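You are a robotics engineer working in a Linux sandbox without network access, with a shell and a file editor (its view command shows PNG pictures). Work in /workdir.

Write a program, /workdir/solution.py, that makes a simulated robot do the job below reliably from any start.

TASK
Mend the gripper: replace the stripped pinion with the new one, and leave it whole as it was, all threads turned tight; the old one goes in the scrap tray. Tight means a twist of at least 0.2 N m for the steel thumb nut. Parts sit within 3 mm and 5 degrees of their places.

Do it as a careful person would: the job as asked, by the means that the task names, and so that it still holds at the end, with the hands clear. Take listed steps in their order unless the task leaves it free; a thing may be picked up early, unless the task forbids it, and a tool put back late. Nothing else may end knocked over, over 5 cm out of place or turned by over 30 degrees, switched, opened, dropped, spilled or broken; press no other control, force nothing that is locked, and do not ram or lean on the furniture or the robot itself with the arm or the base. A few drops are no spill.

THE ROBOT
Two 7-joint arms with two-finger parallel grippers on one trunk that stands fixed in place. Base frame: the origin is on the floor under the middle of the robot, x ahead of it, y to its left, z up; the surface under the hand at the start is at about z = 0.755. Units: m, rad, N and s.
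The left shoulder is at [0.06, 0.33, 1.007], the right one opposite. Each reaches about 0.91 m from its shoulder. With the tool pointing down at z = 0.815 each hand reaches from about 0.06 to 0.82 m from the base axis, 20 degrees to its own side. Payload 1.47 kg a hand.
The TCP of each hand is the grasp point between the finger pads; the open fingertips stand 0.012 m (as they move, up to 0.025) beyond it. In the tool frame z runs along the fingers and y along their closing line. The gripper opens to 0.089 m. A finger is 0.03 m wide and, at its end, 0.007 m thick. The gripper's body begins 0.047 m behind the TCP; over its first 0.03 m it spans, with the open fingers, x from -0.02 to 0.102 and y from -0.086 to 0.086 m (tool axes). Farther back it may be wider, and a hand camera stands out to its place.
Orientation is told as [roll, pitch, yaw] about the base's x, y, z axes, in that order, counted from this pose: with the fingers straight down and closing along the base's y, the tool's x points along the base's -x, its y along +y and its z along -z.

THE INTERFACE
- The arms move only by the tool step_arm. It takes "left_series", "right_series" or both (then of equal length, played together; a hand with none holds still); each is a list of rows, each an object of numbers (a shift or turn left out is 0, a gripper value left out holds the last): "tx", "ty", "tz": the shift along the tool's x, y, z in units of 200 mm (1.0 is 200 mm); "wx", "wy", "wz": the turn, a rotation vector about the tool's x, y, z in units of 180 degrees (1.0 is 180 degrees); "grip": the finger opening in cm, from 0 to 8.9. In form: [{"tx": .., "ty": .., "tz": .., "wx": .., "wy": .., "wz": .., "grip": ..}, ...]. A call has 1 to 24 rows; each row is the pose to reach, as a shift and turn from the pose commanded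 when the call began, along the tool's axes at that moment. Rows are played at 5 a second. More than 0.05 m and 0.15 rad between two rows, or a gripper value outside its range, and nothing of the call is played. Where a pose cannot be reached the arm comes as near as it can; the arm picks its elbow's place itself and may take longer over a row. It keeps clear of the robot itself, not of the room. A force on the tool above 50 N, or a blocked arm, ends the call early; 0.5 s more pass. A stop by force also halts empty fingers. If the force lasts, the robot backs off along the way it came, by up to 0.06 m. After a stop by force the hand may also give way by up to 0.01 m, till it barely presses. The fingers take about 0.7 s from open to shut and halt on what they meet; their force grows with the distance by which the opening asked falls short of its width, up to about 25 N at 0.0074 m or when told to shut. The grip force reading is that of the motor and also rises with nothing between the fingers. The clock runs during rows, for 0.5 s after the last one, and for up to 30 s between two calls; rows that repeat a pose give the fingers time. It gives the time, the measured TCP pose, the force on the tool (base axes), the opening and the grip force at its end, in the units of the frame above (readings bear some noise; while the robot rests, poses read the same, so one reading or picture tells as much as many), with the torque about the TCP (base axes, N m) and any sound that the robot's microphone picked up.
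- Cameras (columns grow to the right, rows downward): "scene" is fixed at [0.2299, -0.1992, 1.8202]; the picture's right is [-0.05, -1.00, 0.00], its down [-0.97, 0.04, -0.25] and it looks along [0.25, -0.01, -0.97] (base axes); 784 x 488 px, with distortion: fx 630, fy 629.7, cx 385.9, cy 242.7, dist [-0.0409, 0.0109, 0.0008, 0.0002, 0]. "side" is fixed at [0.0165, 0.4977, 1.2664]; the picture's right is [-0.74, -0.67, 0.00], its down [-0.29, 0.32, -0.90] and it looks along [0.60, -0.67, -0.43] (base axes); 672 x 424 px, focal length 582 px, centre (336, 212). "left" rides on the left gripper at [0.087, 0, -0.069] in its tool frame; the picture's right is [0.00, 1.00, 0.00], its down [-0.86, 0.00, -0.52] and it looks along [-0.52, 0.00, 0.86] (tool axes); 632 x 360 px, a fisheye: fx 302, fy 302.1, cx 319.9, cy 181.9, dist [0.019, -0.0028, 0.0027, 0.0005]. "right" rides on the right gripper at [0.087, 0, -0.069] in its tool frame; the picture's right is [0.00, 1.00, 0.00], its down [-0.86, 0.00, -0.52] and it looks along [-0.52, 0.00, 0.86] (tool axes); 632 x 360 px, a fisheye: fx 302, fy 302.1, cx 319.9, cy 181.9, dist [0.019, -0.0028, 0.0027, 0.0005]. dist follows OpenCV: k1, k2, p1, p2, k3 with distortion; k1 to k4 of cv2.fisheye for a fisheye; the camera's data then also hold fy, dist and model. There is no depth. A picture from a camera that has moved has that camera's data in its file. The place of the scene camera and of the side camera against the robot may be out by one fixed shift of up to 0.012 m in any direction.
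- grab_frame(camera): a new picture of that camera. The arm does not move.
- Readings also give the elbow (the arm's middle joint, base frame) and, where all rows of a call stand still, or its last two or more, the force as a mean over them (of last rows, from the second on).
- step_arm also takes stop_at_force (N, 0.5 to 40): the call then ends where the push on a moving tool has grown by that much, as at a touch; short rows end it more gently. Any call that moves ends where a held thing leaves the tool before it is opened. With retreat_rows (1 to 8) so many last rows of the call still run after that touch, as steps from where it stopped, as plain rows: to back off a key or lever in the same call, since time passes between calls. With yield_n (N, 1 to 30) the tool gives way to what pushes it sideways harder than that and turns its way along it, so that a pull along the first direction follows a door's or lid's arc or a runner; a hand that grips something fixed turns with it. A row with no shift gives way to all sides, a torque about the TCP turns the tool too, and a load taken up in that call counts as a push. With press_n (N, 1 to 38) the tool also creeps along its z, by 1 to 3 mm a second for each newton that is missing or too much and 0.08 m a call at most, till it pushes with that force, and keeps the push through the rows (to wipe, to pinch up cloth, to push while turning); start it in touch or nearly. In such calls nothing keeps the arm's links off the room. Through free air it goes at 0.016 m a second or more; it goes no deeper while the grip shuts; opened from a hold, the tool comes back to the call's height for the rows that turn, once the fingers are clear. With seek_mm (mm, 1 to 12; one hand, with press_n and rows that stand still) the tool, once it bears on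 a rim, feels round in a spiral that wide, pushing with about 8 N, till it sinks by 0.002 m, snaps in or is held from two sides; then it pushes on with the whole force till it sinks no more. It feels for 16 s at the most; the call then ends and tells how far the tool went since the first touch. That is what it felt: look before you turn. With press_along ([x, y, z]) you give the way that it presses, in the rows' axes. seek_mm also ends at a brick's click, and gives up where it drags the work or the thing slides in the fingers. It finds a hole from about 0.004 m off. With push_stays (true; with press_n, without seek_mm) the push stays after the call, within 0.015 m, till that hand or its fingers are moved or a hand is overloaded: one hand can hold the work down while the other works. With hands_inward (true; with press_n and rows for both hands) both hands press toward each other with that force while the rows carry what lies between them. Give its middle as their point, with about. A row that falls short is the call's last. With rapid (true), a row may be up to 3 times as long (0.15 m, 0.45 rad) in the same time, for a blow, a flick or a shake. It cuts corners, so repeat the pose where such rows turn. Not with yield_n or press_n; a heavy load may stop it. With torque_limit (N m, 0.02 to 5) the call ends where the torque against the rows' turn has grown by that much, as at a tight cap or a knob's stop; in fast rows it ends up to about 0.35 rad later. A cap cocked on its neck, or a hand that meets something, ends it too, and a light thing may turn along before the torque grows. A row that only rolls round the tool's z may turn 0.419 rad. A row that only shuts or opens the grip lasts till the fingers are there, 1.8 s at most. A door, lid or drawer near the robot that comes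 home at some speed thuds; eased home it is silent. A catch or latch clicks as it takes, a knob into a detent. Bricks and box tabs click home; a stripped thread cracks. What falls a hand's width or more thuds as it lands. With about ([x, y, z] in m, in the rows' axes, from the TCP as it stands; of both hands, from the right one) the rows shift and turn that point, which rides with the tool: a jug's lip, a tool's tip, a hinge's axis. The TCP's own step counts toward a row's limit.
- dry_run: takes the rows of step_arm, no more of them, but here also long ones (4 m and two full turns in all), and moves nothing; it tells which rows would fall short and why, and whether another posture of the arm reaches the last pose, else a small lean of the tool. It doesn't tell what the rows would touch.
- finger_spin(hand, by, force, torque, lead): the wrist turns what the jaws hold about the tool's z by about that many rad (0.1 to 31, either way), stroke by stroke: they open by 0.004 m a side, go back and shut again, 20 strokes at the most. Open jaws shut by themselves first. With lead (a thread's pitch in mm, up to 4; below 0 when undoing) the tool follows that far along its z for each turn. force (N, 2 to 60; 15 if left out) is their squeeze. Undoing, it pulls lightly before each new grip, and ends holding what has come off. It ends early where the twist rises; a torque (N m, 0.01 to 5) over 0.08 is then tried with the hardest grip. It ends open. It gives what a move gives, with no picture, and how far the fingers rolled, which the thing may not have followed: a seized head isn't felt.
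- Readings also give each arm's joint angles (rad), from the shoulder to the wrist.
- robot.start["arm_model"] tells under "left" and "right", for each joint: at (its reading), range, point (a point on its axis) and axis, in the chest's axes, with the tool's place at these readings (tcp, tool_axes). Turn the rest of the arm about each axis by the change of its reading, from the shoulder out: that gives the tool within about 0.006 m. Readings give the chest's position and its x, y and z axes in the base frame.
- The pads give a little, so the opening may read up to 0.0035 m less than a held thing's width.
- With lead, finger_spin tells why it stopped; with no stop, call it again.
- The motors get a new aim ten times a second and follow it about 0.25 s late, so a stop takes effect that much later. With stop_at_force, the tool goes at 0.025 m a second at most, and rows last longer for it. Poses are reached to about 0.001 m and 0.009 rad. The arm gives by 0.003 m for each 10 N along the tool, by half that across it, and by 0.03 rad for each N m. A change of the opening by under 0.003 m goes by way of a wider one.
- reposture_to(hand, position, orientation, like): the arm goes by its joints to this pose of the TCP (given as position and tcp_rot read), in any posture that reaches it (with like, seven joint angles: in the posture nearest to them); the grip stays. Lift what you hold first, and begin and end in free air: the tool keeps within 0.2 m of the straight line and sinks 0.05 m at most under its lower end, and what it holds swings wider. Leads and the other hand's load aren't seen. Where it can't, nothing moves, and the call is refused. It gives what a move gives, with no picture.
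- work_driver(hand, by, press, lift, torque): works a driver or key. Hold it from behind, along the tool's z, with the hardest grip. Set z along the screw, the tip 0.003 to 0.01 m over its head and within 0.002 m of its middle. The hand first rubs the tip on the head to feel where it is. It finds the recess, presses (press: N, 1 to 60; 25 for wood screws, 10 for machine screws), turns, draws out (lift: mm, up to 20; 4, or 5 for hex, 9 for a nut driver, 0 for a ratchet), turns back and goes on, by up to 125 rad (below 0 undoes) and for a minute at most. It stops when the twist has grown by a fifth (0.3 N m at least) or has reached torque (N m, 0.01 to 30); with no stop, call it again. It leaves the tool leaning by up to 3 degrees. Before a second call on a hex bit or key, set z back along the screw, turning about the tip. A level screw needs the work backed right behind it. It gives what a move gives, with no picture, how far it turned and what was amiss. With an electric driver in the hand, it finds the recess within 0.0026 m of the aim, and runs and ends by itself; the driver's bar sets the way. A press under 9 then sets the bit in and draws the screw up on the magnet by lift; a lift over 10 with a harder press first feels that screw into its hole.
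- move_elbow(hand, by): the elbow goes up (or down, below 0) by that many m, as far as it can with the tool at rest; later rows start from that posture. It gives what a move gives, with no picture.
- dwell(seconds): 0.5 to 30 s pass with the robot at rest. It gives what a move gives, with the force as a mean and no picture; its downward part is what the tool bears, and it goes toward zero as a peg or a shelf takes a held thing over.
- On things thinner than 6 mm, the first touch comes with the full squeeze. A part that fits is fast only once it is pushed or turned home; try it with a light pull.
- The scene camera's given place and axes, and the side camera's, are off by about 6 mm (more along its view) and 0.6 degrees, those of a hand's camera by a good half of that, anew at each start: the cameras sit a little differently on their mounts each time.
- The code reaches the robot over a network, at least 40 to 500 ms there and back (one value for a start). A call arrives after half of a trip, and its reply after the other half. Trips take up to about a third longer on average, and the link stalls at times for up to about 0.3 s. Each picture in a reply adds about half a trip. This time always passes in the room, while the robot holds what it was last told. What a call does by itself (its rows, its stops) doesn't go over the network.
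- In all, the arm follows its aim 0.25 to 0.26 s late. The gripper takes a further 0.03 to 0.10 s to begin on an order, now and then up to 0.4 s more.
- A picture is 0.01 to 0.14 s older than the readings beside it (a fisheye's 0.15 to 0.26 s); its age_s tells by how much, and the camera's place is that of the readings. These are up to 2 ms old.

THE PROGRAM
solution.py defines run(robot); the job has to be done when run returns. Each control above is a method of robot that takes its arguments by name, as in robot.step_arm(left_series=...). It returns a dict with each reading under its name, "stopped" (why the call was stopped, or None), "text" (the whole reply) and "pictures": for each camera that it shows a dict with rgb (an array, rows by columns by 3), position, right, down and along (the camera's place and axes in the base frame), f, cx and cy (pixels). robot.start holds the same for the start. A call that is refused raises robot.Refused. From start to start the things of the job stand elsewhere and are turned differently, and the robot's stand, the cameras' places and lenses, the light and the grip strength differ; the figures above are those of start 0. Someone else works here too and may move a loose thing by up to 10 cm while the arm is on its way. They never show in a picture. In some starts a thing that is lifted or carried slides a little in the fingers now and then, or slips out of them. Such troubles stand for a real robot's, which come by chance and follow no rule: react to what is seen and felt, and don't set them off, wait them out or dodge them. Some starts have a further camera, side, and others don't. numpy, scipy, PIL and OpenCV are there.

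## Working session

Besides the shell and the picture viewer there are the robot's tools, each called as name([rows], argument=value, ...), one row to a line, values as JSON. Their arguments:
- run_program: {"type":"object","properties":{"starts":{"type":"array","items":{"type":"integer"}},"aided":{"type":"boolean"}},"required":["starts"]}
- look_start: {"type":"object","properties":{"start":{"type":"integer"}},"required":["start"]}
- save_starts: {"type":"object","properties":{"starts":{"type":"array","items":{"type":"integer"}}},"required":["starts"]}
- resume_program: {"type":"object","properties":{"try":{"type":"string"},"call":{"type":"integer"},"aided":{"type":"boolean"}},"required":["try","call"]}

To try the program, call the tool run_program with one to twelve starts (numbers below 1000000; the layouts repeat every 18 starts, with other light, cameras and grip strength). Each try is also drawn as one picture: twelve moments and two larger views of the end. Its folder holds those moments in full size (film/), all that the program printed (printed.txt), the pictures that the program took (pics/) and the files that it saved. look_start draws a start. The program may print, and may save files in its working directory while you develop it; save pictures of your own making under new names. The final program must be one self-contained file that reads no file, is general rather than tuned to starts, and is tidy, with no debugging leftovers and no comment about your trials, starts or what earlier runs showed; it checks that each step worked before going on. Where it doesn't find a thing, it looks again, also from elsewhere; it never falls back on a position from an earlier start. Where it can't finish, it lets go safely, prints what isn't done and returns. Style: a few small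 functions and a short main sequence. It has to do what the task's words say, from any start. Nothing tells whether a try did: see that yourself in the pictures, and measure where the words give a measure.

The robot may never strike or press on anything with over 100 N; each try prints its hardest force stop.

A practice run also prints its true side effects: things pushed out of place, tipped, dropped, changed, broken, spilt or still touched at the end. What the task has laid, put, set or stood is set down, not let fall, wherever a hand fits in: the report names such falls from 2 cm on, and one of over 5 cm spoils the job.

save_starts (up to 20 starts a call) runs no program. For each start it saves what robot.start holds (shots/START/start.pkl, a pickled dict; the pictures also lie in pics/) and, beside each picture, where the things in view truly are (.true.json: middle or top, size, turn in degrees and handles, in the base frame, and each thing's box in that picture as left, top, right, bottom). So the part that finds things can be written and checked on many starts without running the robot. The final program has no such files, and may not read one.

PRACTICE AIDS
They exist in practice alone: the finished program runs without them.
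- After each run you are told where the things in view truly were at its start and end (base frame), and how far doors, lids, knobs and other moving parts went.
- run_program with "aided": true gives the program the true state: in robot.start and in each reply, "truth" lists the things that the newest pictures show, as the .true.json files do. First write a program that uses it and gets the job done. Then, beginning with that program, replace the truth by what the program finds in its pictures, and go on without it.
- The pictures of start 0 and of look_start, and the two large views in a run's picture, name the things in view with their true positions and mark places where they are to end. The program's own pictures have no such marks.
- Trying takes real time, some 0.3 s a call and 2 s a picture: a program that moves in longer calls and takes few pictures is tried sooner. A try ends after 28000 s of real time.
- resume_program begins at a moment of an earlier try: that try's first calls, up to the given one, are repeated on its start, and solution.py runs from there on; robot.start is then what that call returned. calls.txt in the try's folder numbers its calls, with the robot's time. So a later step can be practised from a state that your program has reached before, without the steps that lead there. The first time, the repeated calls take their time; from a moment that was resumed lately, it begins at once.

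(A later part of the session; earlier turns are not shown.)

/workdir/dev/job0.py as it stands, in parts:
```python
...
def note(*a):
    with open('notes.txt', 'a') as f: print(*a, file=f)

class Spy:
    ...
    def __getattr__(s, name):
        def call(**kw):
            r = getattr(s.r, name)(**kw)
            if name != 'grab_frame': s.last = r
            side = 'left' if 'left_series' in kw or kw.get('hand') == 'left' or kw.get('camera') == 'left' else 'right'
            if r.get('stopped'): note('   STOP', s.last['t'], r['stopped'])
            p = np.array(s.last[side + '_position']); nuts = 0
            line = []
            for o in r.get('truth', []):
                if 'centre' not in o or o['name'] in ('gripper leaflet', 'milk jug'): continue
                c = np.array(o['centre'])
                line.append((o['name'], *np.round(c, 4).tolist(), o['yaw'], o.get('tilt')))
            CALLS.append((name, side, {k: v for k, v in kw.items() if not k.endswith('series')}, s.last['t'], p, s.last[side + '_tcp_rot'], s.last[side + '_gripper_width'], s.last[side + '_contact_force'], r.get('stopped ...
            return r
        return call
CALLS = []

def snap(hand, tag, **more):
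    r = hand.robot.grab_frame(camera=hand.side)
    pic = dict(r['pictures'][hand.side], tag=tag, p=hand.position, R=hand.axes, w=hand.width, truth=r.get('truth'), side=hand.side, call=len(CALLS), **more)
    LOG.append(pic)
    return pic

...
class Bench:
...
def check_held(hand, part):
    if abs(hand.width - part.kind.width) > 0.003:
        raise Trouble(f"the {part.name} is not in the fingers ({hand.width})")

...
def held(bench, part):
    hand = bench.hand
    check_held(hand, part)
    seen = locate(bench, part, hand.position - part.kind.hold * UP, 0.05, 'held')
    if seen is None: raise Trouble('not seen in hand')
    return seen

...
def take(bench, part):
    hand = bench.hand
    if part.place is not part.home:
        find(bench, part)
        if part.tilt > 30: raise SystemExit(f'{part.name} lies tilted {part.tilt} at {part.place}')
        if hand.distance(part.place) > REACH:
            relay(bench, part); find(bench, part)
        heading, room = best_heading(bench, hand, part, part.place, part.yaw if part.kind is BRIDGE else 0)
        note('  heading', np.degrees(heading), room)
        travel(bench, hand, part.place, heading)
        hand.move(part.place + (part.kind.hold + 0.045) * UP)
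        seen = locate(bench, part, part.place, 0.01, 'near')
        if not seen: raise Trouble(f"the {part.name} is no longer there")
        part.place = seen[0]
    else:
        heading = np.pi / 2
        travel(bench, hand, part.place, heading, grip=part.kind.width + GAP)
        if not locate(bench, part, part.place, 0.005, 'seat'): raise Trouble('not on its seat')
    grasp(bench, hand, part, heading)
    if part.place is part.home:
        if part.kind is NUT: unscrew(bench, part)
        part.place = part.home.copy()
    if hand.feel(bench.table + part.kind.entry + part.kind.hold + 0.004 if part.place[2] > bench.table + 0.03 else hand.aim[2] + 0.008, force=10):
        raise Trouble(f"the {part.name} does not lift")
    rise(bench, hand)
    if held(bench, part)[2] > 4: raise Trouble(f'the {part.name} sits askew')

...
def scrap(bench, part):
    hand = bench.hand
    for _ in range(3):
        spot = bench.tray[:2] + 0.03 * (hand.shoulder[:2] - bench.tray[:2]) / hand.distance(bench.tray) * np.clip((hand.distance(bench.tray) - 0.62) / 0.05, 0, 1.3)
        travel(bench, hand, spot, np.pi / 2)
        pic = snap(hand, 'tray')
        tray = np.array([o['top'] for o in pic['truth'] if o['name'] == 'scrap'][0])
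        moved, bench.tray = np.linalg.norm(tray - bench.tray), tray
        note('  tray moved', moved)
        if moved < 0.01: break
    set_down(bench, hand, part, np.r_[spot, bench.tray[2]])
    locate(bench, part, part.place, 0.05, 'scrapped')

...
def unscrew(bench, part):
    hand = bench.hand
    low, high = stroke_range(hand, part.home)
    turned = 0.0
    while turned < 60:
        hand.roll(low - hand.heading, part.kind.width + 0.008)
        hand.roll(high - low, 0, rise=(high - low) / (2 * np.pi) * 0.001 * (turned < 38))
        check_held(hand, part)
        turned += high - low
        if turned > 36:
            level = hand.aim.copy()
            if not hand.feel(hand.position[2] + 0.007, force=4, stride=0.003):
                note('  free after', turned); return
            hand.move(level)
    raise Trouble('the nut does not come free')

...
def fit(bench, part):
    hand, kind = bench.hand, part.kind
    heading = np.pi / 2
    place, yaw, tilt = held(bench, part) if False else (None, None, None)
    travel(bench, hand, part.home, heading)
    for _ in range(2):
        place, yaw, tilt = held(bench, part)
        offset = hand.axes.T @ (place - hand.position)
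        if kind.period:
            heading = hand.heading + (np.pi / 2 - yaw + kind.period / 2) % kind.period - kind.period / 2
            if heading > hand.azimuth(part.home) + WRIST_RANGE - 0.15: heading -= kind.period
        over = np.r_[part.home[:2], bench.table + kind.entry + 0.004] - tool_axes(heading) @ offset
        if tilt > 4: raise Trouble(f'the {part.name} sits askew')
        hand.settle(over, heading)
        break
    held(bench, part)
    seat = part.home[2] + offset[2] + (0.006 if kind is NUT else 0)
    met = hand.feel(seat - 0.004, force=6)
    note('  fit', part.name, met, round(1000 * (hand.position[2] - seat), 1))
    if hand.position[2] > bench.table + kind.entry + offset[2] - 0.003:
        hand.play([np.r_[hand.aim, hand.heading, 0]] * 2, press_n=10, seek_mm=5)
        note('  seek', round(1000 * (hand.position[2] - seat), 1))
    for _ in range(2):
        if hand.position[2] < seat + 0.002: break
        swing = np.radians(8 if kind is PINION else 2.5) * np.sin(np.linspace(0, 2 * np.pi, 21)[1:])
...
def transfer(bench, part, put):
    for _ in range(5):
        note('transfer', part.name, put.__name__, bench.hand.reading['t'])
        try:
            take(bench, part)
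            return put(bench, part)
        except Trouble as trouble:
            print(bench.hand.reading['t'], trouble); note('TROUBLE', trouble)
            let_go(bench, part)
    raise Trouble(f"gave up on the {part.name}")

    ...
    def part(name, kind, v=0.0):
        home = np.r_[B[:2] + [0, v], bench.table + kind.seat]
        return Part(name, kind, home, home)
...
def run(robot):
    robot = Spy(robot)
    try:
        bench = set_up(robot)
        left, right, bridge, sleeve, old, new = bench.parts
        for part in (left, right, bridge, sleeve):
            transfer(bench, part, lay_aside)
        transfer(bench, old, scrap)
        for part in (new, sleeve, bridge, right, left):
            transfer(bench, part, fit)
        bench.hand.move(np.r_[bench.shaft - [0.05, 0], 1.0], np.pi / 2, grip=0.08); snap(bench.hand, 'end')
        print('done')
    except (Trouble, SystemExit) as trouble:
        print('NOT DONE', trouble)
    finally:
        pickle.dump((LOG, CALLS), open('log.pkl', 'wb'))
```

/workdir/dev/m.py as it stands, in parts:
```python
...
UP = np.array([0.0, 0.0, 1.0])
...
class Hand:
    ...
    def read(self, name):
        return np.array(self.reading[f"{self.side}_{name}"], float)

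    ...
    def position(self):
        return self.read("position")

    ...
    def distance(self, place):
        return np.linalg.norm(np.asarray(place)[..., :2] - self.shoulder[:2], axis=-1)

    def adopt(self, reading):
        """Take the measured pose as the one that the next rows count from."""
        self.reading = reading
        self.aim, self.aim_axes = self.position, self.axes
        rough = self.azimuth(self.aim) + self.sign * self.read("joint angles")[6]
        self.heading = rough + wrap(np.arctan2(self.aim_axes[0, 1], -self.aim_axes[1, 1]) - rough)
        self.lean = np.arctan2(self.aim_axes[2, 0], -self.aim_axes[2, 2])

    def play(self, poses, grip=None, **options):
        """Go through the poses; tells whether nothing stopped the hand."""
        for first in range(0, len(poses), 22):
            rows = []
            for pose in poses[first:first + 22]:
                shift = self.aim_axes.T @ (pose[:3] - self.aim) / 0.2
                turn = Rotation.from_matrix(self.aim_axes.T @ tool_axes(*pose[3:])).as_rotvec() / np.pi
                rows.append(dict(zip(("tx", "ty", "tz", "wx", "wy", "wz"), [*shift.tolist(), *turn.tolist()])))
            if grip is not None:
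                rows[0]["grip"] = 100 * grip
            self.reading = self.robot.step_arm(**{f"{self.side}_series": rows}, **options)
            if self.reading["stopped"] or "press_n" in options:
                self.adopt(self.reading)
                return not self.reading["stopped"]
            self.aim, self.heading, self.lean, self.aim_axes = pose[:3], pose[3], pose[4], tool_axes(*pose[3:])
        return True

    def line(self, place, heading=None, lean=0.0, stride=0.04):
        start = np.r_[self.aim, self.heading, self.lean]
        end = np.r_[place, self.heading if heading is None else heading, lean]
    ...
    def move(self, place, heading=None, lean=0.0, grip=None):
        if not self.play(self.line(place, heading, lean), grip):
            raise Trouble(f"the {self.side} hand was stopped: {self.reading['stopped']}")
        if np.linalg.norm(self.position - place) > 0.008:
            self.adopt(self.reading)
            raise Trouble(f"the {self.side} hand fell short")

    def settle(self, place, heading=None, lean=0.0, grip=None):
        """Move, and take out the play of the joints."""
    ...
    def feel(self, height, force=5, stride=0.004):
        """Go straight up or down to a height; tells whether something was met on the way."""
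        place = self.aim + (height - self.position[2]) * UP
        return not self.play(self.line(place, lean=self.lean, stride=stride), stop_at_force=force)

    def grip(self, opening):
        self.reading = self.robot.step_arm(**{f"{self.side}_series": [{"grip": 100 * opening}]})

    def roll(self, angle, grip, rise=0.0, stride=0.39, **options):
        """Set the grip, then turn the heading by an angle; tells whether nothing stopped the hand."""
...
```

```bash
cd /workdir; cat runs/016_start36/notes.txt; cat runs/016_start39/notes.txt
```

```text
   STOP 31.9 stopped in row 10 (right hand): the force on the tool changed by as much as was asked; the commanded pose now lies on the row's line, as far along as the tool got
touch [ 0.6207 -0.101   0.8864]
transfer steel thumb nut lay_aside 33.2
  look seat steel thumb nut off [0.0, 0.0, 0.0] yaw -90.0 tilt 0
   STOP 123.2 stopped in row 3 (right hand): the force on the tool changed by as much as was asked; the commanded pose now lies on the row's line, as far along as the tool got
  free after 40.33395400676232
  look held steel thumb nut off [1.6, 0.0, -0.1] yaw 65.0 tilt 0
  spot [-0.03 -0.19] 0.07299999999999984
   STOP 141.9 stopped in row 11 (right hand): the force on the tool changed by as much as was asked; the commanded pose now lies on the row's line, as far along as the tool got
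  set steel thumb nut 0.5
transfer steel thumb nut lay_aside 144.6
  look seat steel thumb nut off [0.0, 0.0, 0.0] yaw -90.0 tilt 0
   STOP 234.3 stopped in row 3 (right hand): the force on the tool changed by as much as was asked; the commanded pose now lies on the row's line, as far along as the tool got
   STOP 241.8 stopped in row 2 (right hand): the force on the tool changed by as much as was asked; the commanded pose now lies on the row's line, as far along as the tool got
   STOP 249.1 stopped in row 3 (right hand): the force on the tool changed by as much as was asked; the commanded pose now lies on the row's line, as far along as the tool got
   STOP 256.6 stopped in row 3 (right hand): the force on the tool changed by as much as was asked; the commanded pose now lies on the row's line, as far along as the tool got
   STOP 264.2 stopped in row 3 (right hand): the force on the tool changed by as much as was asked; the commanded pose now lies on the row's line, as far along as the tool got
   STOP 271.8 stopped in row 2 (right hand): the force on the tool changed by as much as was asked; the commanded pose now lies on the row's line, as far along as the tool got
   STOP 279.4 stopped in row 2 (right hand): the force on the tool changed by as much as was asked; the commanded pose now lies on the row's line, as far along as the tool got
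   STOP 287.0 stopped in row 3 (right hand): the force on the tool changed by as much as was asked; the commanded pose now lies on the row's line, as far along as the tool got
   STOP 294.7 stopped in row 2 (right hand): the force on the tool changed by as much as was asked; the commanded pose now lies on the row's line, as far along as the tool got
   STOP 302.2 stopped in row 3 (right hand): the force on the tool changed by as much as was asked; the commanded pose now lies on the row's line, as far along as the tool got
TROUBLE the nut does not come free
  spot [-0.17  0.1 ] 0.05420332093147034
   STOP 313.4 stopped in row 10 (right hand): the force on the tool changed by as much as was asked; the commanded pose now lies on the row's line, as far along as the tool got
  set steel thumb nut 2.4
transfer steel thumb nut lay_aside 316.3
  look high steel thumb nut off [-1.0, -2.0, 0.0] yaw 31.0 tilt 0
  heading 90.0 0.030999999999999972
  look near steel thumb nut off [0.0, 0.0, 0.0] yaw 31.0 tilt 0
  look held steel thumb nut off [-0.3, -1.0, 0.6] yaw 31.0 tilt 1
  spot [-0.17  0.1 ] 0.05420332093147034
   STOP 337.8 stopped in row 11 (right hand): the force on the tool changed by as much as was asked; the commanded pose now lies on the row's line, as far along as the tool got
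  set steel thumb nut -0.3
transfer bearing bridge lay_aside 340.6
  look seat bearing bridge off [0.0, 0.0, -0.5] yaw -90.0 tilt 0
   STOP 357.3 stopped in row 1 (right hand): the held thing left the tool; the commanded pose is now the measured one
TROUBLE the right hand was stopped: stopped in row 1 (right hand): the held thing left the tool; the commanded pose is now the measured one
transfer bearing bridge lay_aside 358.3
  look high bearing bridge off [-1.5, -0.2, 97.5] yaw -90.0 tilt 0
  heading 90.0 0.0043999999999999595
  look near bearing bridge off [0.0, 0.0, 0.0] yaw -90.0 tilt 0
  look held bearing bridge off [0.0, -0.1, -0.1] yaw -90.0 tilt 0
  spot [-0.12 -0.23] 0.05787054518492104
   STOP 383.9 stopped in row 10 (right hand): the force on the tool changed by as much as was asked; the commanded pose now lies on the row's line, as far along as the tool got
  set bearing bridge 0.0
transfer bronze sleeve lay_aside 386.7
  look seat bronze sleeve off [0.0, 0.0, -0.5] yaw -90.0 tilt 0
  look held bronze sleeve off [0.1, -1.2, 0.7] yaw -90.0 tilt 0
  spot [-0.17  0.18] 0.051999999999999935
   STOP 410.2 stopped in row 10 (right hand): the force on the tool changed by as much as was asked; the commanded pose now lies on the row's line, as far along as the tool got
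  set bronze sleeve 1.0
transfer stripped pinion scrap 413.0
  look seat stripped pinion off [0.0, 0.0, 0.0] yaw -90.0 tilt 0
  look held stripped pinion off [-0.6, -1.2, -0.9] yaw -90.0 tilt 0
  tray moved 0.0
   STOP 440.2 stopped in row 11 (right hand): the force on the tool changed by as much as was asked; the commanded pose now lies on the row's line, as far along as the tool got
  set stripped pinion 0.4
  look scrapped stripped pinion off [-4.4, -0.7, 0.0] yaw -90.0 tilt 0
transfer pinion fit 442.9
  look high pinion off [0.0, 0.0, 0.0] yaw 110.0 tilt 0
  heading -90.0 0.02416609194718916
  look near pinion off [0.0, 0.0, 0.0] yaw 110.0 tilt 0
  look held pinion off [0.5, 0.2, -0.4] yaw 110.0 tilt 0
   STOP 470.4 stopped in row 10 (right hand): the held thing left the tool; the commanded pose is now the measured one
TROUBLE the right hand was stopped: stopped in row 10 (right hand): the held thing left the tool; the commanded pose is now the measured one
transfer pinion fit 471.4
  look high pinion off [-28.8, -16.8, 0.0] yaw 135.0 tilt 0
  look high pinion off [0.0, 0.0, 0.0] yaw 135.0 tilt 0
  heading 90.0 0.01000000000000012
  look near pinion off [0.0, 0.0, 0.0] yaw 135.0 tilt 0
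  look held pinion off [0.5, -0.4, 0.0] yaw 135.0 tilt 0
  look held pinion off [0.6, -0.5, -0.3] yaw 135.0 tilt 0
  look held pinion off [-0.1, -0.4, -0.5] yaw 90.0 tilt 0
   STOP 503.0 stopped in row 15 (right hand): the force on the tool changed by as much as was asked; the commanded pose now lies on the row's line, as far along as the tool got
  fit pinion True -0.2
  look fitted pinion off [0.0, 0.0, 0.0] yaw 90.0 tilt 0
transfer bronze sleeve fit 505.3
  look high bronze sleeve off [1.0, -1.0, -0.5] yaw -90.0 tilt 0
  heading 90.0 0.02477402873979122
  look near bronze sleeve off [0.0, 0.0, 0.0] yaw -90.0 tilt 0
  look held bronze sleeve off [-0.4, 1.6, 0.9] yaw -90.0 tilt 0
  look held bronze sleeve off [-0.1, 1.3, 0.9] yaw -90.0 tilt 0
  look held bronze sleeve off [0.3, 1.3, 0.2] yaw -90.0 tilt 0
   STOP 534.5 stopped in row 4 (right hand): the force on the tool changed by as much as was asked; the commanded pose now lies on the row's line, as far along as the tool got
  fit bronze sleeve True 21.4
   STOP 538.0 stopped in row 2 (right hand): it sank and bears again, or is held from two sides; the commanded pose is now the measured one
  seek 0.2
  look fitted bronze sleeve off [0.0, 0.0, -0.5] yaw -90.0 tilt 0
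transfer bearing bridge fit 540.4
  look high bearing bridge off [-1.0, -0.0, -0.5] yaw -90.0 tilt 0
  heading 90.0 0.04542521326312096
  look near bearing bridge off [0.0, 0.0, 0.0] yaw -90.0 tilt 0
  look held bearing bridge off [-0.2, -0.2, -0.3] yaw -90.0 tilt 0
  look held bearing bridge off [0.4, 0.0, 1.1] yaw -90.0 tilt 0
  look held bearing bridge off [-0.4, -0.1, -0.3] yaw -90.0 tilt 0
   STOP 570.4 stopped in row 9 (right hand): the force on the tool changed by as much as was asked; the commanded pose now lies on the row's line, as far along as the tool got
  fit bearing bridge True 1.1
  look fitted bearing bridge off [0.0, 0.0, -0.5] yaw -90.0 tilt 0
transfer steel thumb nut fit 572.8
  look high steel thumb nut off [-0.0, -1.0, 0.0] yaw 31.0 tilt 0
  heading 90.0 0.03199999999999997
  look near steel thumb nut off [0.0, 0.0, 0.0] yaw 31.0 tilt 0
  look held steel thumb nut off [0.3, -0.3, 0.7] yaw 31.0 tilt 1
  look held steel thumb nut off [0.3, -0.2, 0.4] yaw 31.0 tilt 1
  look held steel thumb nut off [-0.5, -0.1, 0.4] yaw 31.0 tilt 1
   STOP 601.3 stopped in row 5 (right hand): the force on the tool changed by as much as was asked; the commanded pose now lies on the row's line, as far along as the tool got
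  fit steel thumb nut True -0.5
   STOP 676.7 stopped in row 6 (right hand): the torque grew by the amount asked; the commanded pose is now the measured one
  seated after 37.977725427910244 [-0.0003 -0.0002  0.027 ]
   STOP 688.9 stopped in row 13 (right hand): the torque grew by the amount asked; the commanded pose is now the measured one
  limit True 23.66233021708622 22.8 [([0.59, -0.313, 0.762], -28.0), ([0.62, -0.172, 0.869], 15.0)]
  tight [ 0.04 -0.04  0.12] [([0.59, -0.313, 0.762], -28.0), ([0.62, -0.172, 0.869], 8.0)]
  look fitted steel thumb nut off [0.0, 0.0, 0.0] yaw 8.0 tilt 0
transfer steel thumb nut fit 694.4
  look high steel thumb nut off [-0.0, -3.0, 0.0] yaw -28.0 tilt 0
  heading 149.99999999999997 0.029349364905389086
  look near steel thumb nut off [0.0, 0.0, 0.0] yaw -28.0 tilt 0
  look held steel thumb nut off [-0.1, 0.4, -0.3] yaw -28.0 tilt 1
  look held steel thumb nut off [0.4, 0.4, -0.2] yaw -88.0 tilt 0
  look held steel thumb nut off [0.0, 0.0, -0.5] yaw -88.0 tilt 0
   STOP 723.6 stopped in row 5 (right hand): the force on the tool changed by as much as was asked; the commanded pose now lies on the row's line, as far along as the tool got
  fit steel thumb nut True -0.1
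   STOP 796.0 stopped in row 8 (right hand): the torque grew by the amount asked; the commanded pose is now the measured one
  seated after 37.869957291993586 [ 0.0002 -0.0004  0.0264]
   STOP 803.0 stopped in row 4 (right hand): the torque grew by the amount asked; the commanded pose is now the measured one
  limit True 3.9856850195134332 22.8 [([0.62, -0.068, 0.869], -104.0), ([0.62, -0.172, 0.869], 8.0)]
  tight [ 0.09 -0.01  0.11] [([0.62, -0.068, 0.869], -109.0), ([0.62, -0.172, 0.869], 8.0)]
  look fitted steel thumb nut off [0.0, 0.0, 0.0] yaw -109.0 tilt 0
   STOP 30.7 stopped in row 9 (left hand): the force on the tool changed by as much as was asked; the commanded pose now lies on the row's line, as far along as the tool got
touch [0.5205 0.1009 0.8865]
transfer steel thumb nut lay_aside 31.9
  look seat steel thumb nut off [0.0, 0.0, 0.0] yaw -90.0 tilt 0
   STOP 124.1 stopped in row 3 (left hand): the force on the tool changed by as much as was asked; the commanded pose now lies on the row's line, as far along as the tool got
  free after 38.705923160987155
  look held steel thumb nut off [-0.4, -0.2, -0.2] yaw -32.0 tilt 0
  spot [0.1  0.16] 0.05700000000000027
```

View /workdir/runs/016_start36/film.png

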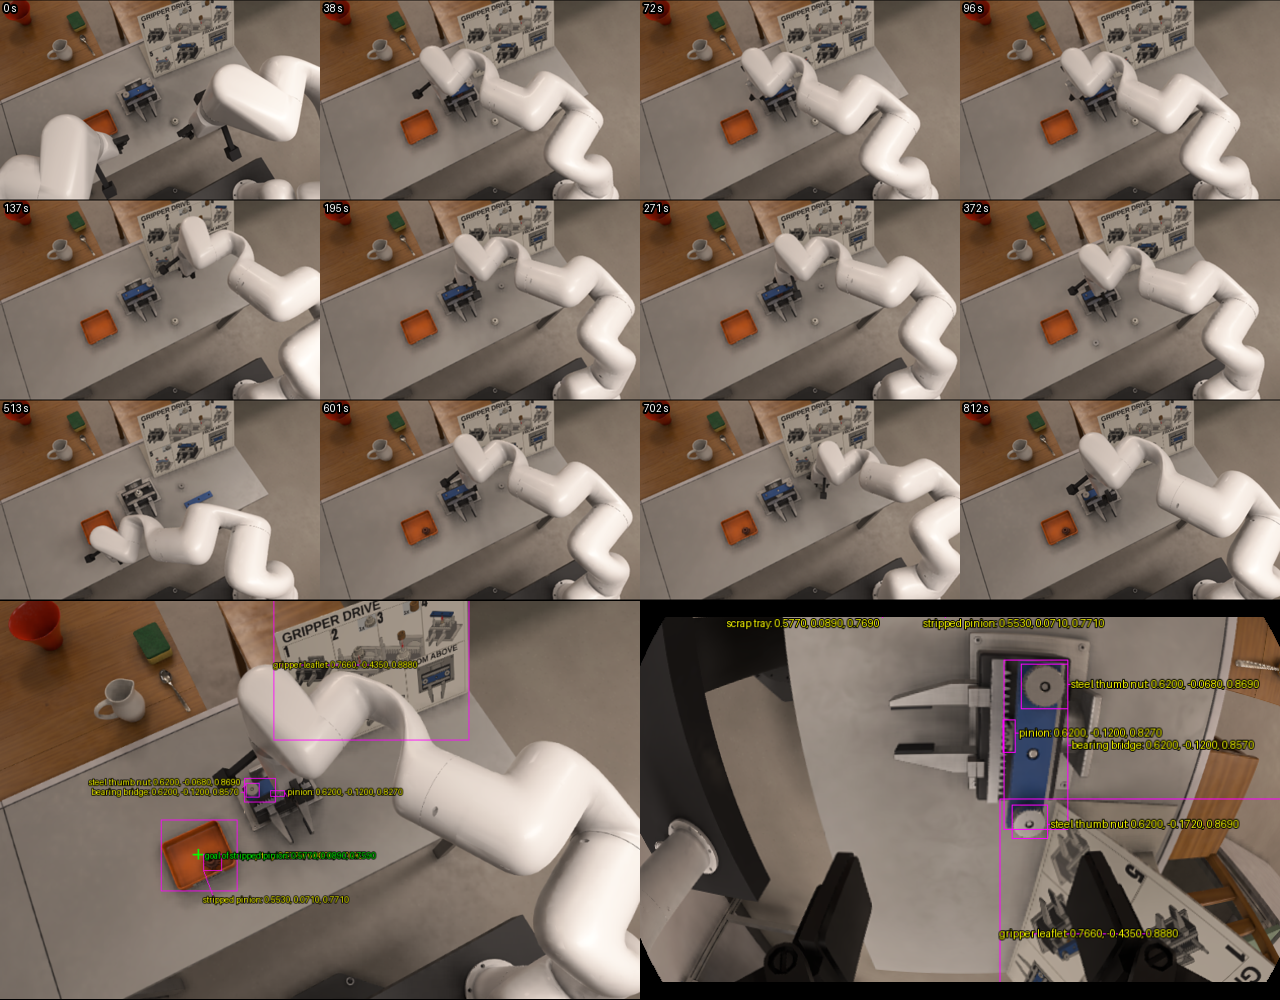

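```bash
cd /workdir && cat > dev/calls.py <<'EOF'
import pickle,sys,numpy as np
def show(run,t0,t1,name):
    LOG,C=pickle.load(open(f'/workdir/runs/{run}/log.pkl','rb'))
    for k,(n,side,kw,t,p,rot,w,F,stop,line,elb) in enumerate(C):
        if t0<=t<=t1:
            print(k,n[:4],t,np.round(p,4).tolist(),np.round(rot,3).tolist(),w,F,{a:b for a,b in kw.items() if a!='camera'},(stop or '')[15:60],[l[1:] for l in line if l[0]==name])
if __name__=='__main__': show(sys.argv[1],float(sys.argv[2]),float(sys.argv[3]),sys.argv[4])
EOF
python3 dev/calls.py 016_start36 225 260 'steel thumb nut'; python3 dev/calls.py 016_start36 298 308 'steel thumb nut'; echo; python3 dev/calls.py 016_start36 349 362 'bearing bridge';echo;  python3 dev/calls.py 016_start36 458 476 'pinion'; sed -n 1,3p runs/016_start36/calls.txt
```

```text
109 step 225.1 [0.6184, -0.1705, 0.8945] [0.0, -0.002, -2.832] 0.0336 [0.5, 0.6, 0.2] {}  [(0.59, -0.313, 0.762, -28.0, 0), (0.62, -0.172, 0.874, -18.0, 0)]
110 step 227.6 [0.6219, -0.1721, 0.8959] [-0.002, -0.004, -0.114] 0.0256 [6.0, 0.0, 0.6] {}  [(0.59, -0.313, 0.762, -28.0, 0), (0.62, -0.172, 0.875, 137.0, 0)]
111 step 230.6 [0.6181, -0.1707, 0.8964] [0.002, 0.0, -2.834] 0.0341 [0.1, 0.5, 0.3] {}  [(0.59, -0.313, 0.762, -28.0, 0), (0.62, -0.172, 0.875, 137.0, 0)]
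112 step 233.1 [0.6207, -0.1721, 0.8978] [0.003, -0.009, -0.103] 0.0259 [7.4, -0.2, -0.7] {}  [(0.59, -0.313, 0.762, -28.0, 0), (0.62, -0.172, 0.876, -67.0, 0)]
113 step 234.3 [0.6205, -0.172, 0.8992] [0.004, -0.005, -0.107] 0.0259 [4.1, 0.3, -1.6] {'stop_at_force': 4} 3 (right hand): the force on the tool changed [(0.59, -0.313, 0.762, -28.0, 0), (0.619, -0.172, 0.878, -67.0, 0)]
114 step 235.4 [0.62, -0.172, 0.8992] [0.002, -0.012, -0.114] 0.0259 [10.4, -0.3, -0.2] {}  [(0.59, -0.313, 0.762, -28.0, 0), (0.619, -0.172, 0.877, -67.0, 2)]
115 step 238.2 [0.6154, -0.1719, 0.8958] [0.004, -0.009, -2.836] 0.0341 [0.4, -0.6, -1.3] {}  [(0.59, -0.313, 0.762, -28.0, 0), (0.62, -0.172, 0.875, -82.0, 0)]
116 step 240.7 [0.6163, -0.1714, 0.8963] [-0.002, 0.005, -0.124] 0.0252 [0.5, -0.7, 1.0] {}  [(0.59, -0.313, 0.762, -28.0, 0), (0.62, -0.172, 0.875, -83.0, 0)]
117 step 241.8 [0.6163, -0.1714, 0.8963] [-0.002, 0.005, -0.122] 0.0252 [0.9, 0.4, 0.1] {'stop_at_force': 4} 2 (right hand): the force on the tool changed [(0.59, -0.313, 0.762, -28.0, 0), (0.62, -0.172, 0.875, -83.0, 0)]
118 step 242.9 [0.6163, -0.1714, 0.8963] [-0.003, 0.007, -0.12] 0.0252 [-2.3, 0.7, -1.5] {}  [(0.59, -0.313, 0.762, -28.0, 0), (0.62, -0.172, 0.875, -83.0, 0)]
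119 step 245.4 [0.6184, -0.1723, 0.8964] [-0.002, -0.007, -2.822] 0.0333 [-0.4, 0.4, -0.2] {}  [(0.59, -0.313, 0.762, -28.0, 0), (0.62, -0.172, 0.875, -83.0, 0)]
120 step 247.9 [0.6181, -0.1717, 0.8975] [0.0, 0.005, -0.105] 0.0251 [-0.1, 0.8, 0.1] {}  [(0.59, -0.313, 0.762, -28.0, 0), (0.62, -0.172, 0.875, -83.0, 0)]
121 step 249.1 [0.6181, -0.1721, 0.8975] [0.0, 0.007, -0.101] 0.0251 [0.0, -0.5, 0.6] {'stop_at_force': 4} 3 (right hand): the force on the tool changed [(0.59, -0.313, 0.762, -28.0, 0), (0.62, -0.172, 0.875, -83.0, 0)]
122 step 250.2 [0.6182, -0.1713, 0.8976] [-0.005, 0.0, -0.101] 0.0251 [-2.0, -1.6, 2.9] {}  [(0.59, -0.313, 0.762, -28.0, 0), (0.62, -0.172, 0.875, -83.0, 0)]
123 step 252.7 [0.6168, -0.172, 0.8975] [0.005, 0.0, -2.829] 0.0333 [0.4, -0.2, -0.6] {}  [(0.59, -0.313, 0.762, -28.0, 0), (0.62, -0.172, 0.875, -83.0, 0)]
124 step 255.3 [0.6211, -0.1723, 0.8997] [0.0, -0.014, -0.107] 0.0254 [8.3, -0.4, 0.1] {}  [(0.59, -0.313, 0.762, -28.0, 0), (0.62, -0.172, 0.877, 70.0, 1)]
125 step 256.6 [0.6209, -0.1721, 0.9002] [0.0, -0.011, -0.105] 0.0254 [1.4, 0.0, -0.7] {'stop_at_force': 4} 3 (right hand): the force on the tool changed [(0.59, -0.313, 0.762, -28.0, 0), (0.619, -0.172, 0.877, 71.0, 1)]
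126 step 257.7 [0.621, -0.1724, 0.8994] [0.005, -0.014, -0.106] 0.0254 [6.5, 0.1, 1.6] {}  [(0.59, -0.313, 0.762, -28.0, 0), (0.62, -0.172, 0.876, 70.0, 1)]
147 step 298.4 [0.6178, -0.1721, 0.897] [0.003, 0.0, -2.829] 0.0339 [0.1, -0.5, -0.1] {}  [(0.59, -0.313, 0.762, -28.0, 0), (0.62, -0.172, 0.875, 115.0, 0)]
148 step 301.0 [0.6181, -0.1718, 0.8979] [-0.002, -0.004, -0.112] 0.0263 [0.5, 1.9, 1.8] {}  [(0.59, -0.313, 0.762, -28.0, 0), (0.62, -0.172, 0.875, 115.0, 0)]
149 step 302.2 [0.6181, -0.1718, 0.8979] [-0.002, -0.003, -0.108] 0.0263 [2.1, 1.6, 0.3] {'stop_at_force': 4} 3 (right hand): the force on the tool changed [(0.59, -0.313, 0.762, -28.0, 0), (0.62, -0.172, 0.875, 115.0, 0)]
150 step 303.3 [0.6181, -0.1718, 0.8978] [-0.004, -0.003, -0.108] 0.0263 [2.6, 3.5, 0.4] {}  [(0.59, -0.313, 0.762, -28.0, 0), (0.62, -0.172, 0.875, 115.0, 0)]
151 step 305.9 [0.618, -0.173, 0.9328] [0.0, 0.004, -0.108] 0.0263 [-0.1, -0.1, 0.2] {'stop_at_force': 15}  [(0.59, -0.313, 0.762, -28.0, 0), (0.62, -0.173, 0.91, 115.0, 1)]

184 step 349.9 [0.6189, -0.118, 0.8797] [0.0, -0.003, -1.569] 0.0412 [-0.2, 0.2, 0.3] {}  [(0.62, -0.12, 0.857, -90.0, 0)]
185 step 350.9 [0.6215, -0.1209, 0.8796] [0.0, -0.003, -1.569] 0.0412 [1.1, 0.3, 0.0] {}  [(0.62, -0.12, 0.857, -90.0, 0)]
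186 step 352.0 [0.6195, -0.1197, 0.8795] [0.0, -0.003, -1.569] 0.0412 [0.6, 0.2, 0.2] {}  [(0.62, -0.12, 0.857, -90.0, 0)]
187 step 353.1 [0.6201, -0.1215, 0.8807] [0.0, -0.003, -1.569] 0.0412 [1.0, -0.2, -0.3] {}  [(0.62, -0.12, 0.857, -90.0, 0)]
188 step 354.1 [0.6201, -0.1214, 0.8807] [0.0, -0.003, -1.569] 0.0284 [0.2, 0.7, 0.1] {}  [(0.62, -0.12, 0.858, -90.0, 0)]
189 step 356.4 [0.6208, -0.1194, 0.9055] [0.0, -0.003, -1.569] 0.0 [0.3, -0.5, 0.2] {'stop_at_force': 10}  [(0.62, -0.12, 0.857, -90.0, 0)]
190 step 357.3 [0.6215, -0.1198, 0.9067] [0.004, -0.004, -1.569] 0.0 [0.9, -0.9, 0.9] {} 1 (right hand): the held thing left the tool; [(0.62, -0.12, 0.857, -90.0, 0)]
191 step 358.3 [0.6219, -0.119, 0.9331] [-0.002, 0.003, -1.571] 0.0 [0.4, 0.7, -0.3] {}  [(0.62, -0.12, 0.857, -90.0, 0)]
192 grab 358.3 [0.6219, -0.119, 0.9331] [-0.002, 0.003, -1.571] 0.0 [0.4, 0.7, -0.3] {}  [(0.62, -0.12, 0.857, -90.0, 0)]
193 step 359.6 [0.622, -0.1193, 0.9321] [-0.002, 0.003, -1.571] 0.0406 [0.1, 0.3, 0.6] {}  [(0.62, -0.12, 0.857, -90.0, 0)]
194 grab 359.6 [0.622, -0.1193, 0.9321] [-0.002, 0.003, -1.571] 0.0406 [0.1, 0.3, 0.6] {}  [(0.62, -0.12, 0.857, -90.0, 0)]
195 step 361.0 [0.6195, -0.1191, 0.9332] [-0.002, 0.003, -1.571] 0.0406 [0.3, -0.5, 0.0] {}  [(0.62, -0.12, 0.857, -90.0, 0)]
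196 step 362.0 [0.6197, -0.1187, 0.9234] [-0.002, 0.003, -1.571] 0.0406 [0.3, -0.3, 0.1] {}  [(0.62, -0.12, 0.857, -90.0, 0)]
197 grab 362.0 [0.6197, -0.1187, 0.9234] [-0.002, 0.003, -1.571] 0.0406 [0.3, -0.3, 0.1] {}  [(0.62, -0.12, 0.857, -90.0, 0)]

268 step 459.2 [0.4588, -0.2092, 0.7936] [0.0, 0.0, 1.571] 0.0324 [0.2, 0.5, 0.2] {'stop_at_force': 5}  [(0.458, -0.209, 0.767, 110.0, 0)]
269 step 460.3 [0.4588, -0.2092, 0.7938] [0.0, 0.0, 1.571] 0.0324 [0.4, 1.2, 0.1] {}  [(0.458, -0.209, 0.767, 110.0, 0)]
270 step 461.4 [0.4578, -0.2086, 0.7923] [0.0, 0.0, 1.571] 0.0324 [0.1, -0.1, 0.4] {}  [(0.458, -0.209, 0.767, 110.0, 0)]
271 step 462.4 [0.4577, -0.2087, 0.7932] [0.0, 0.0, 1.571] 0.0324 [0.0, 0.1, 0.5] {}  [(0.458, -0.209, 0.767, 110.0, 0)]
272 step 463.5 [0.4586, -0.2094, 0.7934] [0.0, 0.0, 1.571] 0.0324 [-0.5, 1.0, -0.5] {}  [(0.458, -0.209, 0.767, 110.0, 0)]
273 step 464.5 [0.4586, -0.2093, 0.7936] [0.0, 0.0, 1.571] 0.0191 [-0.6, -0.2, 0.3] {}  [(0.459, -0.209, 0.767, 110.0, 0)]
274 step 465.8 [0.4584, -0.2092, 0.7991] [0.0, 0.0, 1.571] 0.0191 [0.5, -0.5, -0.6] {'stop_at_force': 10}  [(0.458, -0.209, 0.773, 110.0, 0)]
275 step 467.5 [0.4585, -0.2102, 0.9324] [0.0, 0.0, 1.571] 0.0191 [0.3, 0.1, 0.4] {}  [(0.459, -0.21, 0.906, 110.0, 0)]
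276 grab 467.5 [0.4585, -0.2102, 0.9324] [0.0, 0.0, 1.571] 0.0191 [0.3, 0.1, 0.4] {}  [(0.459, -0.21, 0.906, 110.0, 0)]
277 step 470.4 [0.5168, -0.1772, 0.9325] [0.002, -0.004, 2.707] 0.0 [0.1, 0.1, -0.1] {} 10 (right hand): the held thing left the tool [(0.488, -0.194, 0.767, 135.0, 0)]
278 step 471.4 [0.5166, -0.1775, 0.9337] [0.002, -0.004, 2.707] 0.0 [-0.5, 0.2, 0.7] {}  [(0.488, -0.194, 0.767, 135.0, 0)]
279 grab 471.4 [0.5166, -0.1775, 0.9337] [0.002, -0.004, 2.707] 0.0 [-0.5, 0.2, 0.7] {}  [(0.488, -0.194, 0.767, 135.0, 0)]
280 step 475.6 [0.5171, -0.1777, 0.9332] [0.003, -0.003, -1.571] 0.0321 [0.4, -0.4, 0.0] {}  [(0.488, -0.194, 0.767, 135.0, 0)]
281 grab 475.6 [0.5171, -0.1777, 0.9332] [0.003, -0.003, -1.571] 0.0321 [0.4, -0.4, 0.0] {}  [(0.488, -0.194, 0.767, 135.0, 0)]
1 4.5 s reposture_to
2 4.6 s grab_frame
3 4.9 s grab_frame
```

```bash
cd /workdir
python3 - <<'EOF'
import re
s=open('dev/m.py').read()
s=s.replace('''            self.reading = self.robot.step_arm(**{f"{self.side}_series": rows}, **options)
            if self.reading["stopped"] or "press_n" in options:
                self.adopt(self.reading)
                return not self.reading["stopped"]
''','''            self.reading = self.robot.step_arm(**{f"{self.side}_series": rows}, **options)
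            if "row's line" in (self.reading["stopped"] or ""):
                way = (pose[:3] - self.aim) / np.linalg.norm(pose[:3] - self.aim)
                self.aim = self.aim + way * (way @ (self.position - self.aim))
                return False
            if self.reading["stopped"] or "press_n" in options:
                self.adopt(self.reading)
                return not self.reading["stopped"]
''')
s=s.replace('''        for _ in range(3):
            error = place - self.position
            if np.linalg.norm(error * [1, 1, 0.5]) < 0.0004:
                break
            self.move(self.aim + error, lean=lean)''','''        for _ in range(5):
            error = place - self.position
            if np.linalg.norm(error * [1, 1, 0.6]) < 0.0007:
                break
            self.move(self.aim + 0.7 * error, lean=lean)''')
open('dev/m.py','w').write(s)
s=open('dev/job0.py').read()
s=s.replace("o['yaw'], o.get('tilt')))\n            CALLS","o.get('yaw'), o.get('tilt')))\n            CALLS")
s=s.replace("s.last[side+'_elbow']))","s.last[side+'_elbow']))\n            AIMS.append({k: v for k, v in kw.items() if k.endswith('series')})")
s=s.replace("CALLS = []","CALLS = []; AIMS = []")
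s=s.replace("pickle.dump((LOG, CALLS), open('log.pkl', 'wb'))","pickle.dump((LOG, CALLS), open('log.pkl', 'wb')); pickle.dump(AIMS, open('aims.pkl', 'wb'))")
s=s.replace("if o['name'] in ('gripper leaflet', 'milk jug')","XX")
s=s.replace("r['stopped'])\n            p =","r['stopped'][:70])\n            p =")
s=s.replace('''        hand.roll(high - low, 0, rise=(high - low) / (2 * np.pi) * 0.001 * (turned < 38))
        check_held(hand, part)
        turned += high - low
        if turned > 36:
            level = hand.aim.copy()
            if not hand.feel(hand.position[2] + 0.007, force=4, stride=0.003):
                note('  free after', turned); return
            hand.move(level)''','''        hand.roll(high - low, 0, rise=(high - low) / (2 * np.pi) * 0.001)
        check_held(hand, part)
        turned += high - low
        if turned > 37.5:
            if not hand.feel(hand.position[2] + 0.009, force=11, stride=0.003):
                note('  free after', turned); return
            hand.grip(part.kind.width + 0.008)
            hand.settle(part.home + (part.kind.hold + 0.006) * UP)''')
s=s.replace("0.03 * (hand.shoulder[:2] - bench.tray[:2]) / hand.distance(bench.tray) * np.clip((hand.distance(bench.tray) - 0.62) / 0.05, 0, 1.3)","(hand.shoulder[:2] - bench.tray[:2]) / hand.distance(bench.tray) * np.clip(hand.distance(bench.tray) - 0.675, 0, 0.03)")
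s=s.replace("    place, yaw, tilt = held(bench, part) if False else (None, None, None)\n","")
s=s.replace("        hand.settle(over, heading)\n        break\n    held(bench, part)\n","        hand.settle(over, heading)\n        break\n    if kind.period: held(bench, part)\n")
s=s.replace("    except (Trouble, SystemExit) as trouble:\n        print('NOT DONE', trouble)","    except (Trouble, SystemExit) as trouble:\n        print('NOT DONE', trouble)\n        snap(bench.hand, 'end')")
s=s.replace("        if part.tilt > 30: raise","        if part.tilt > 30 and part.tilt < 170: raise")
s=s.replace("if held(bench, part)[2] > 4:","if 4 < held(bench, part)[2] < 176:").replace("if tilt > 4:","if 4 < tilt < 176:")
open('dev/job0.py','w').write(s)
EOF
cat dev/m.py dev/job0.py > solution.py; python3 -m py_compile solution.py
```

```text
(no output)
```

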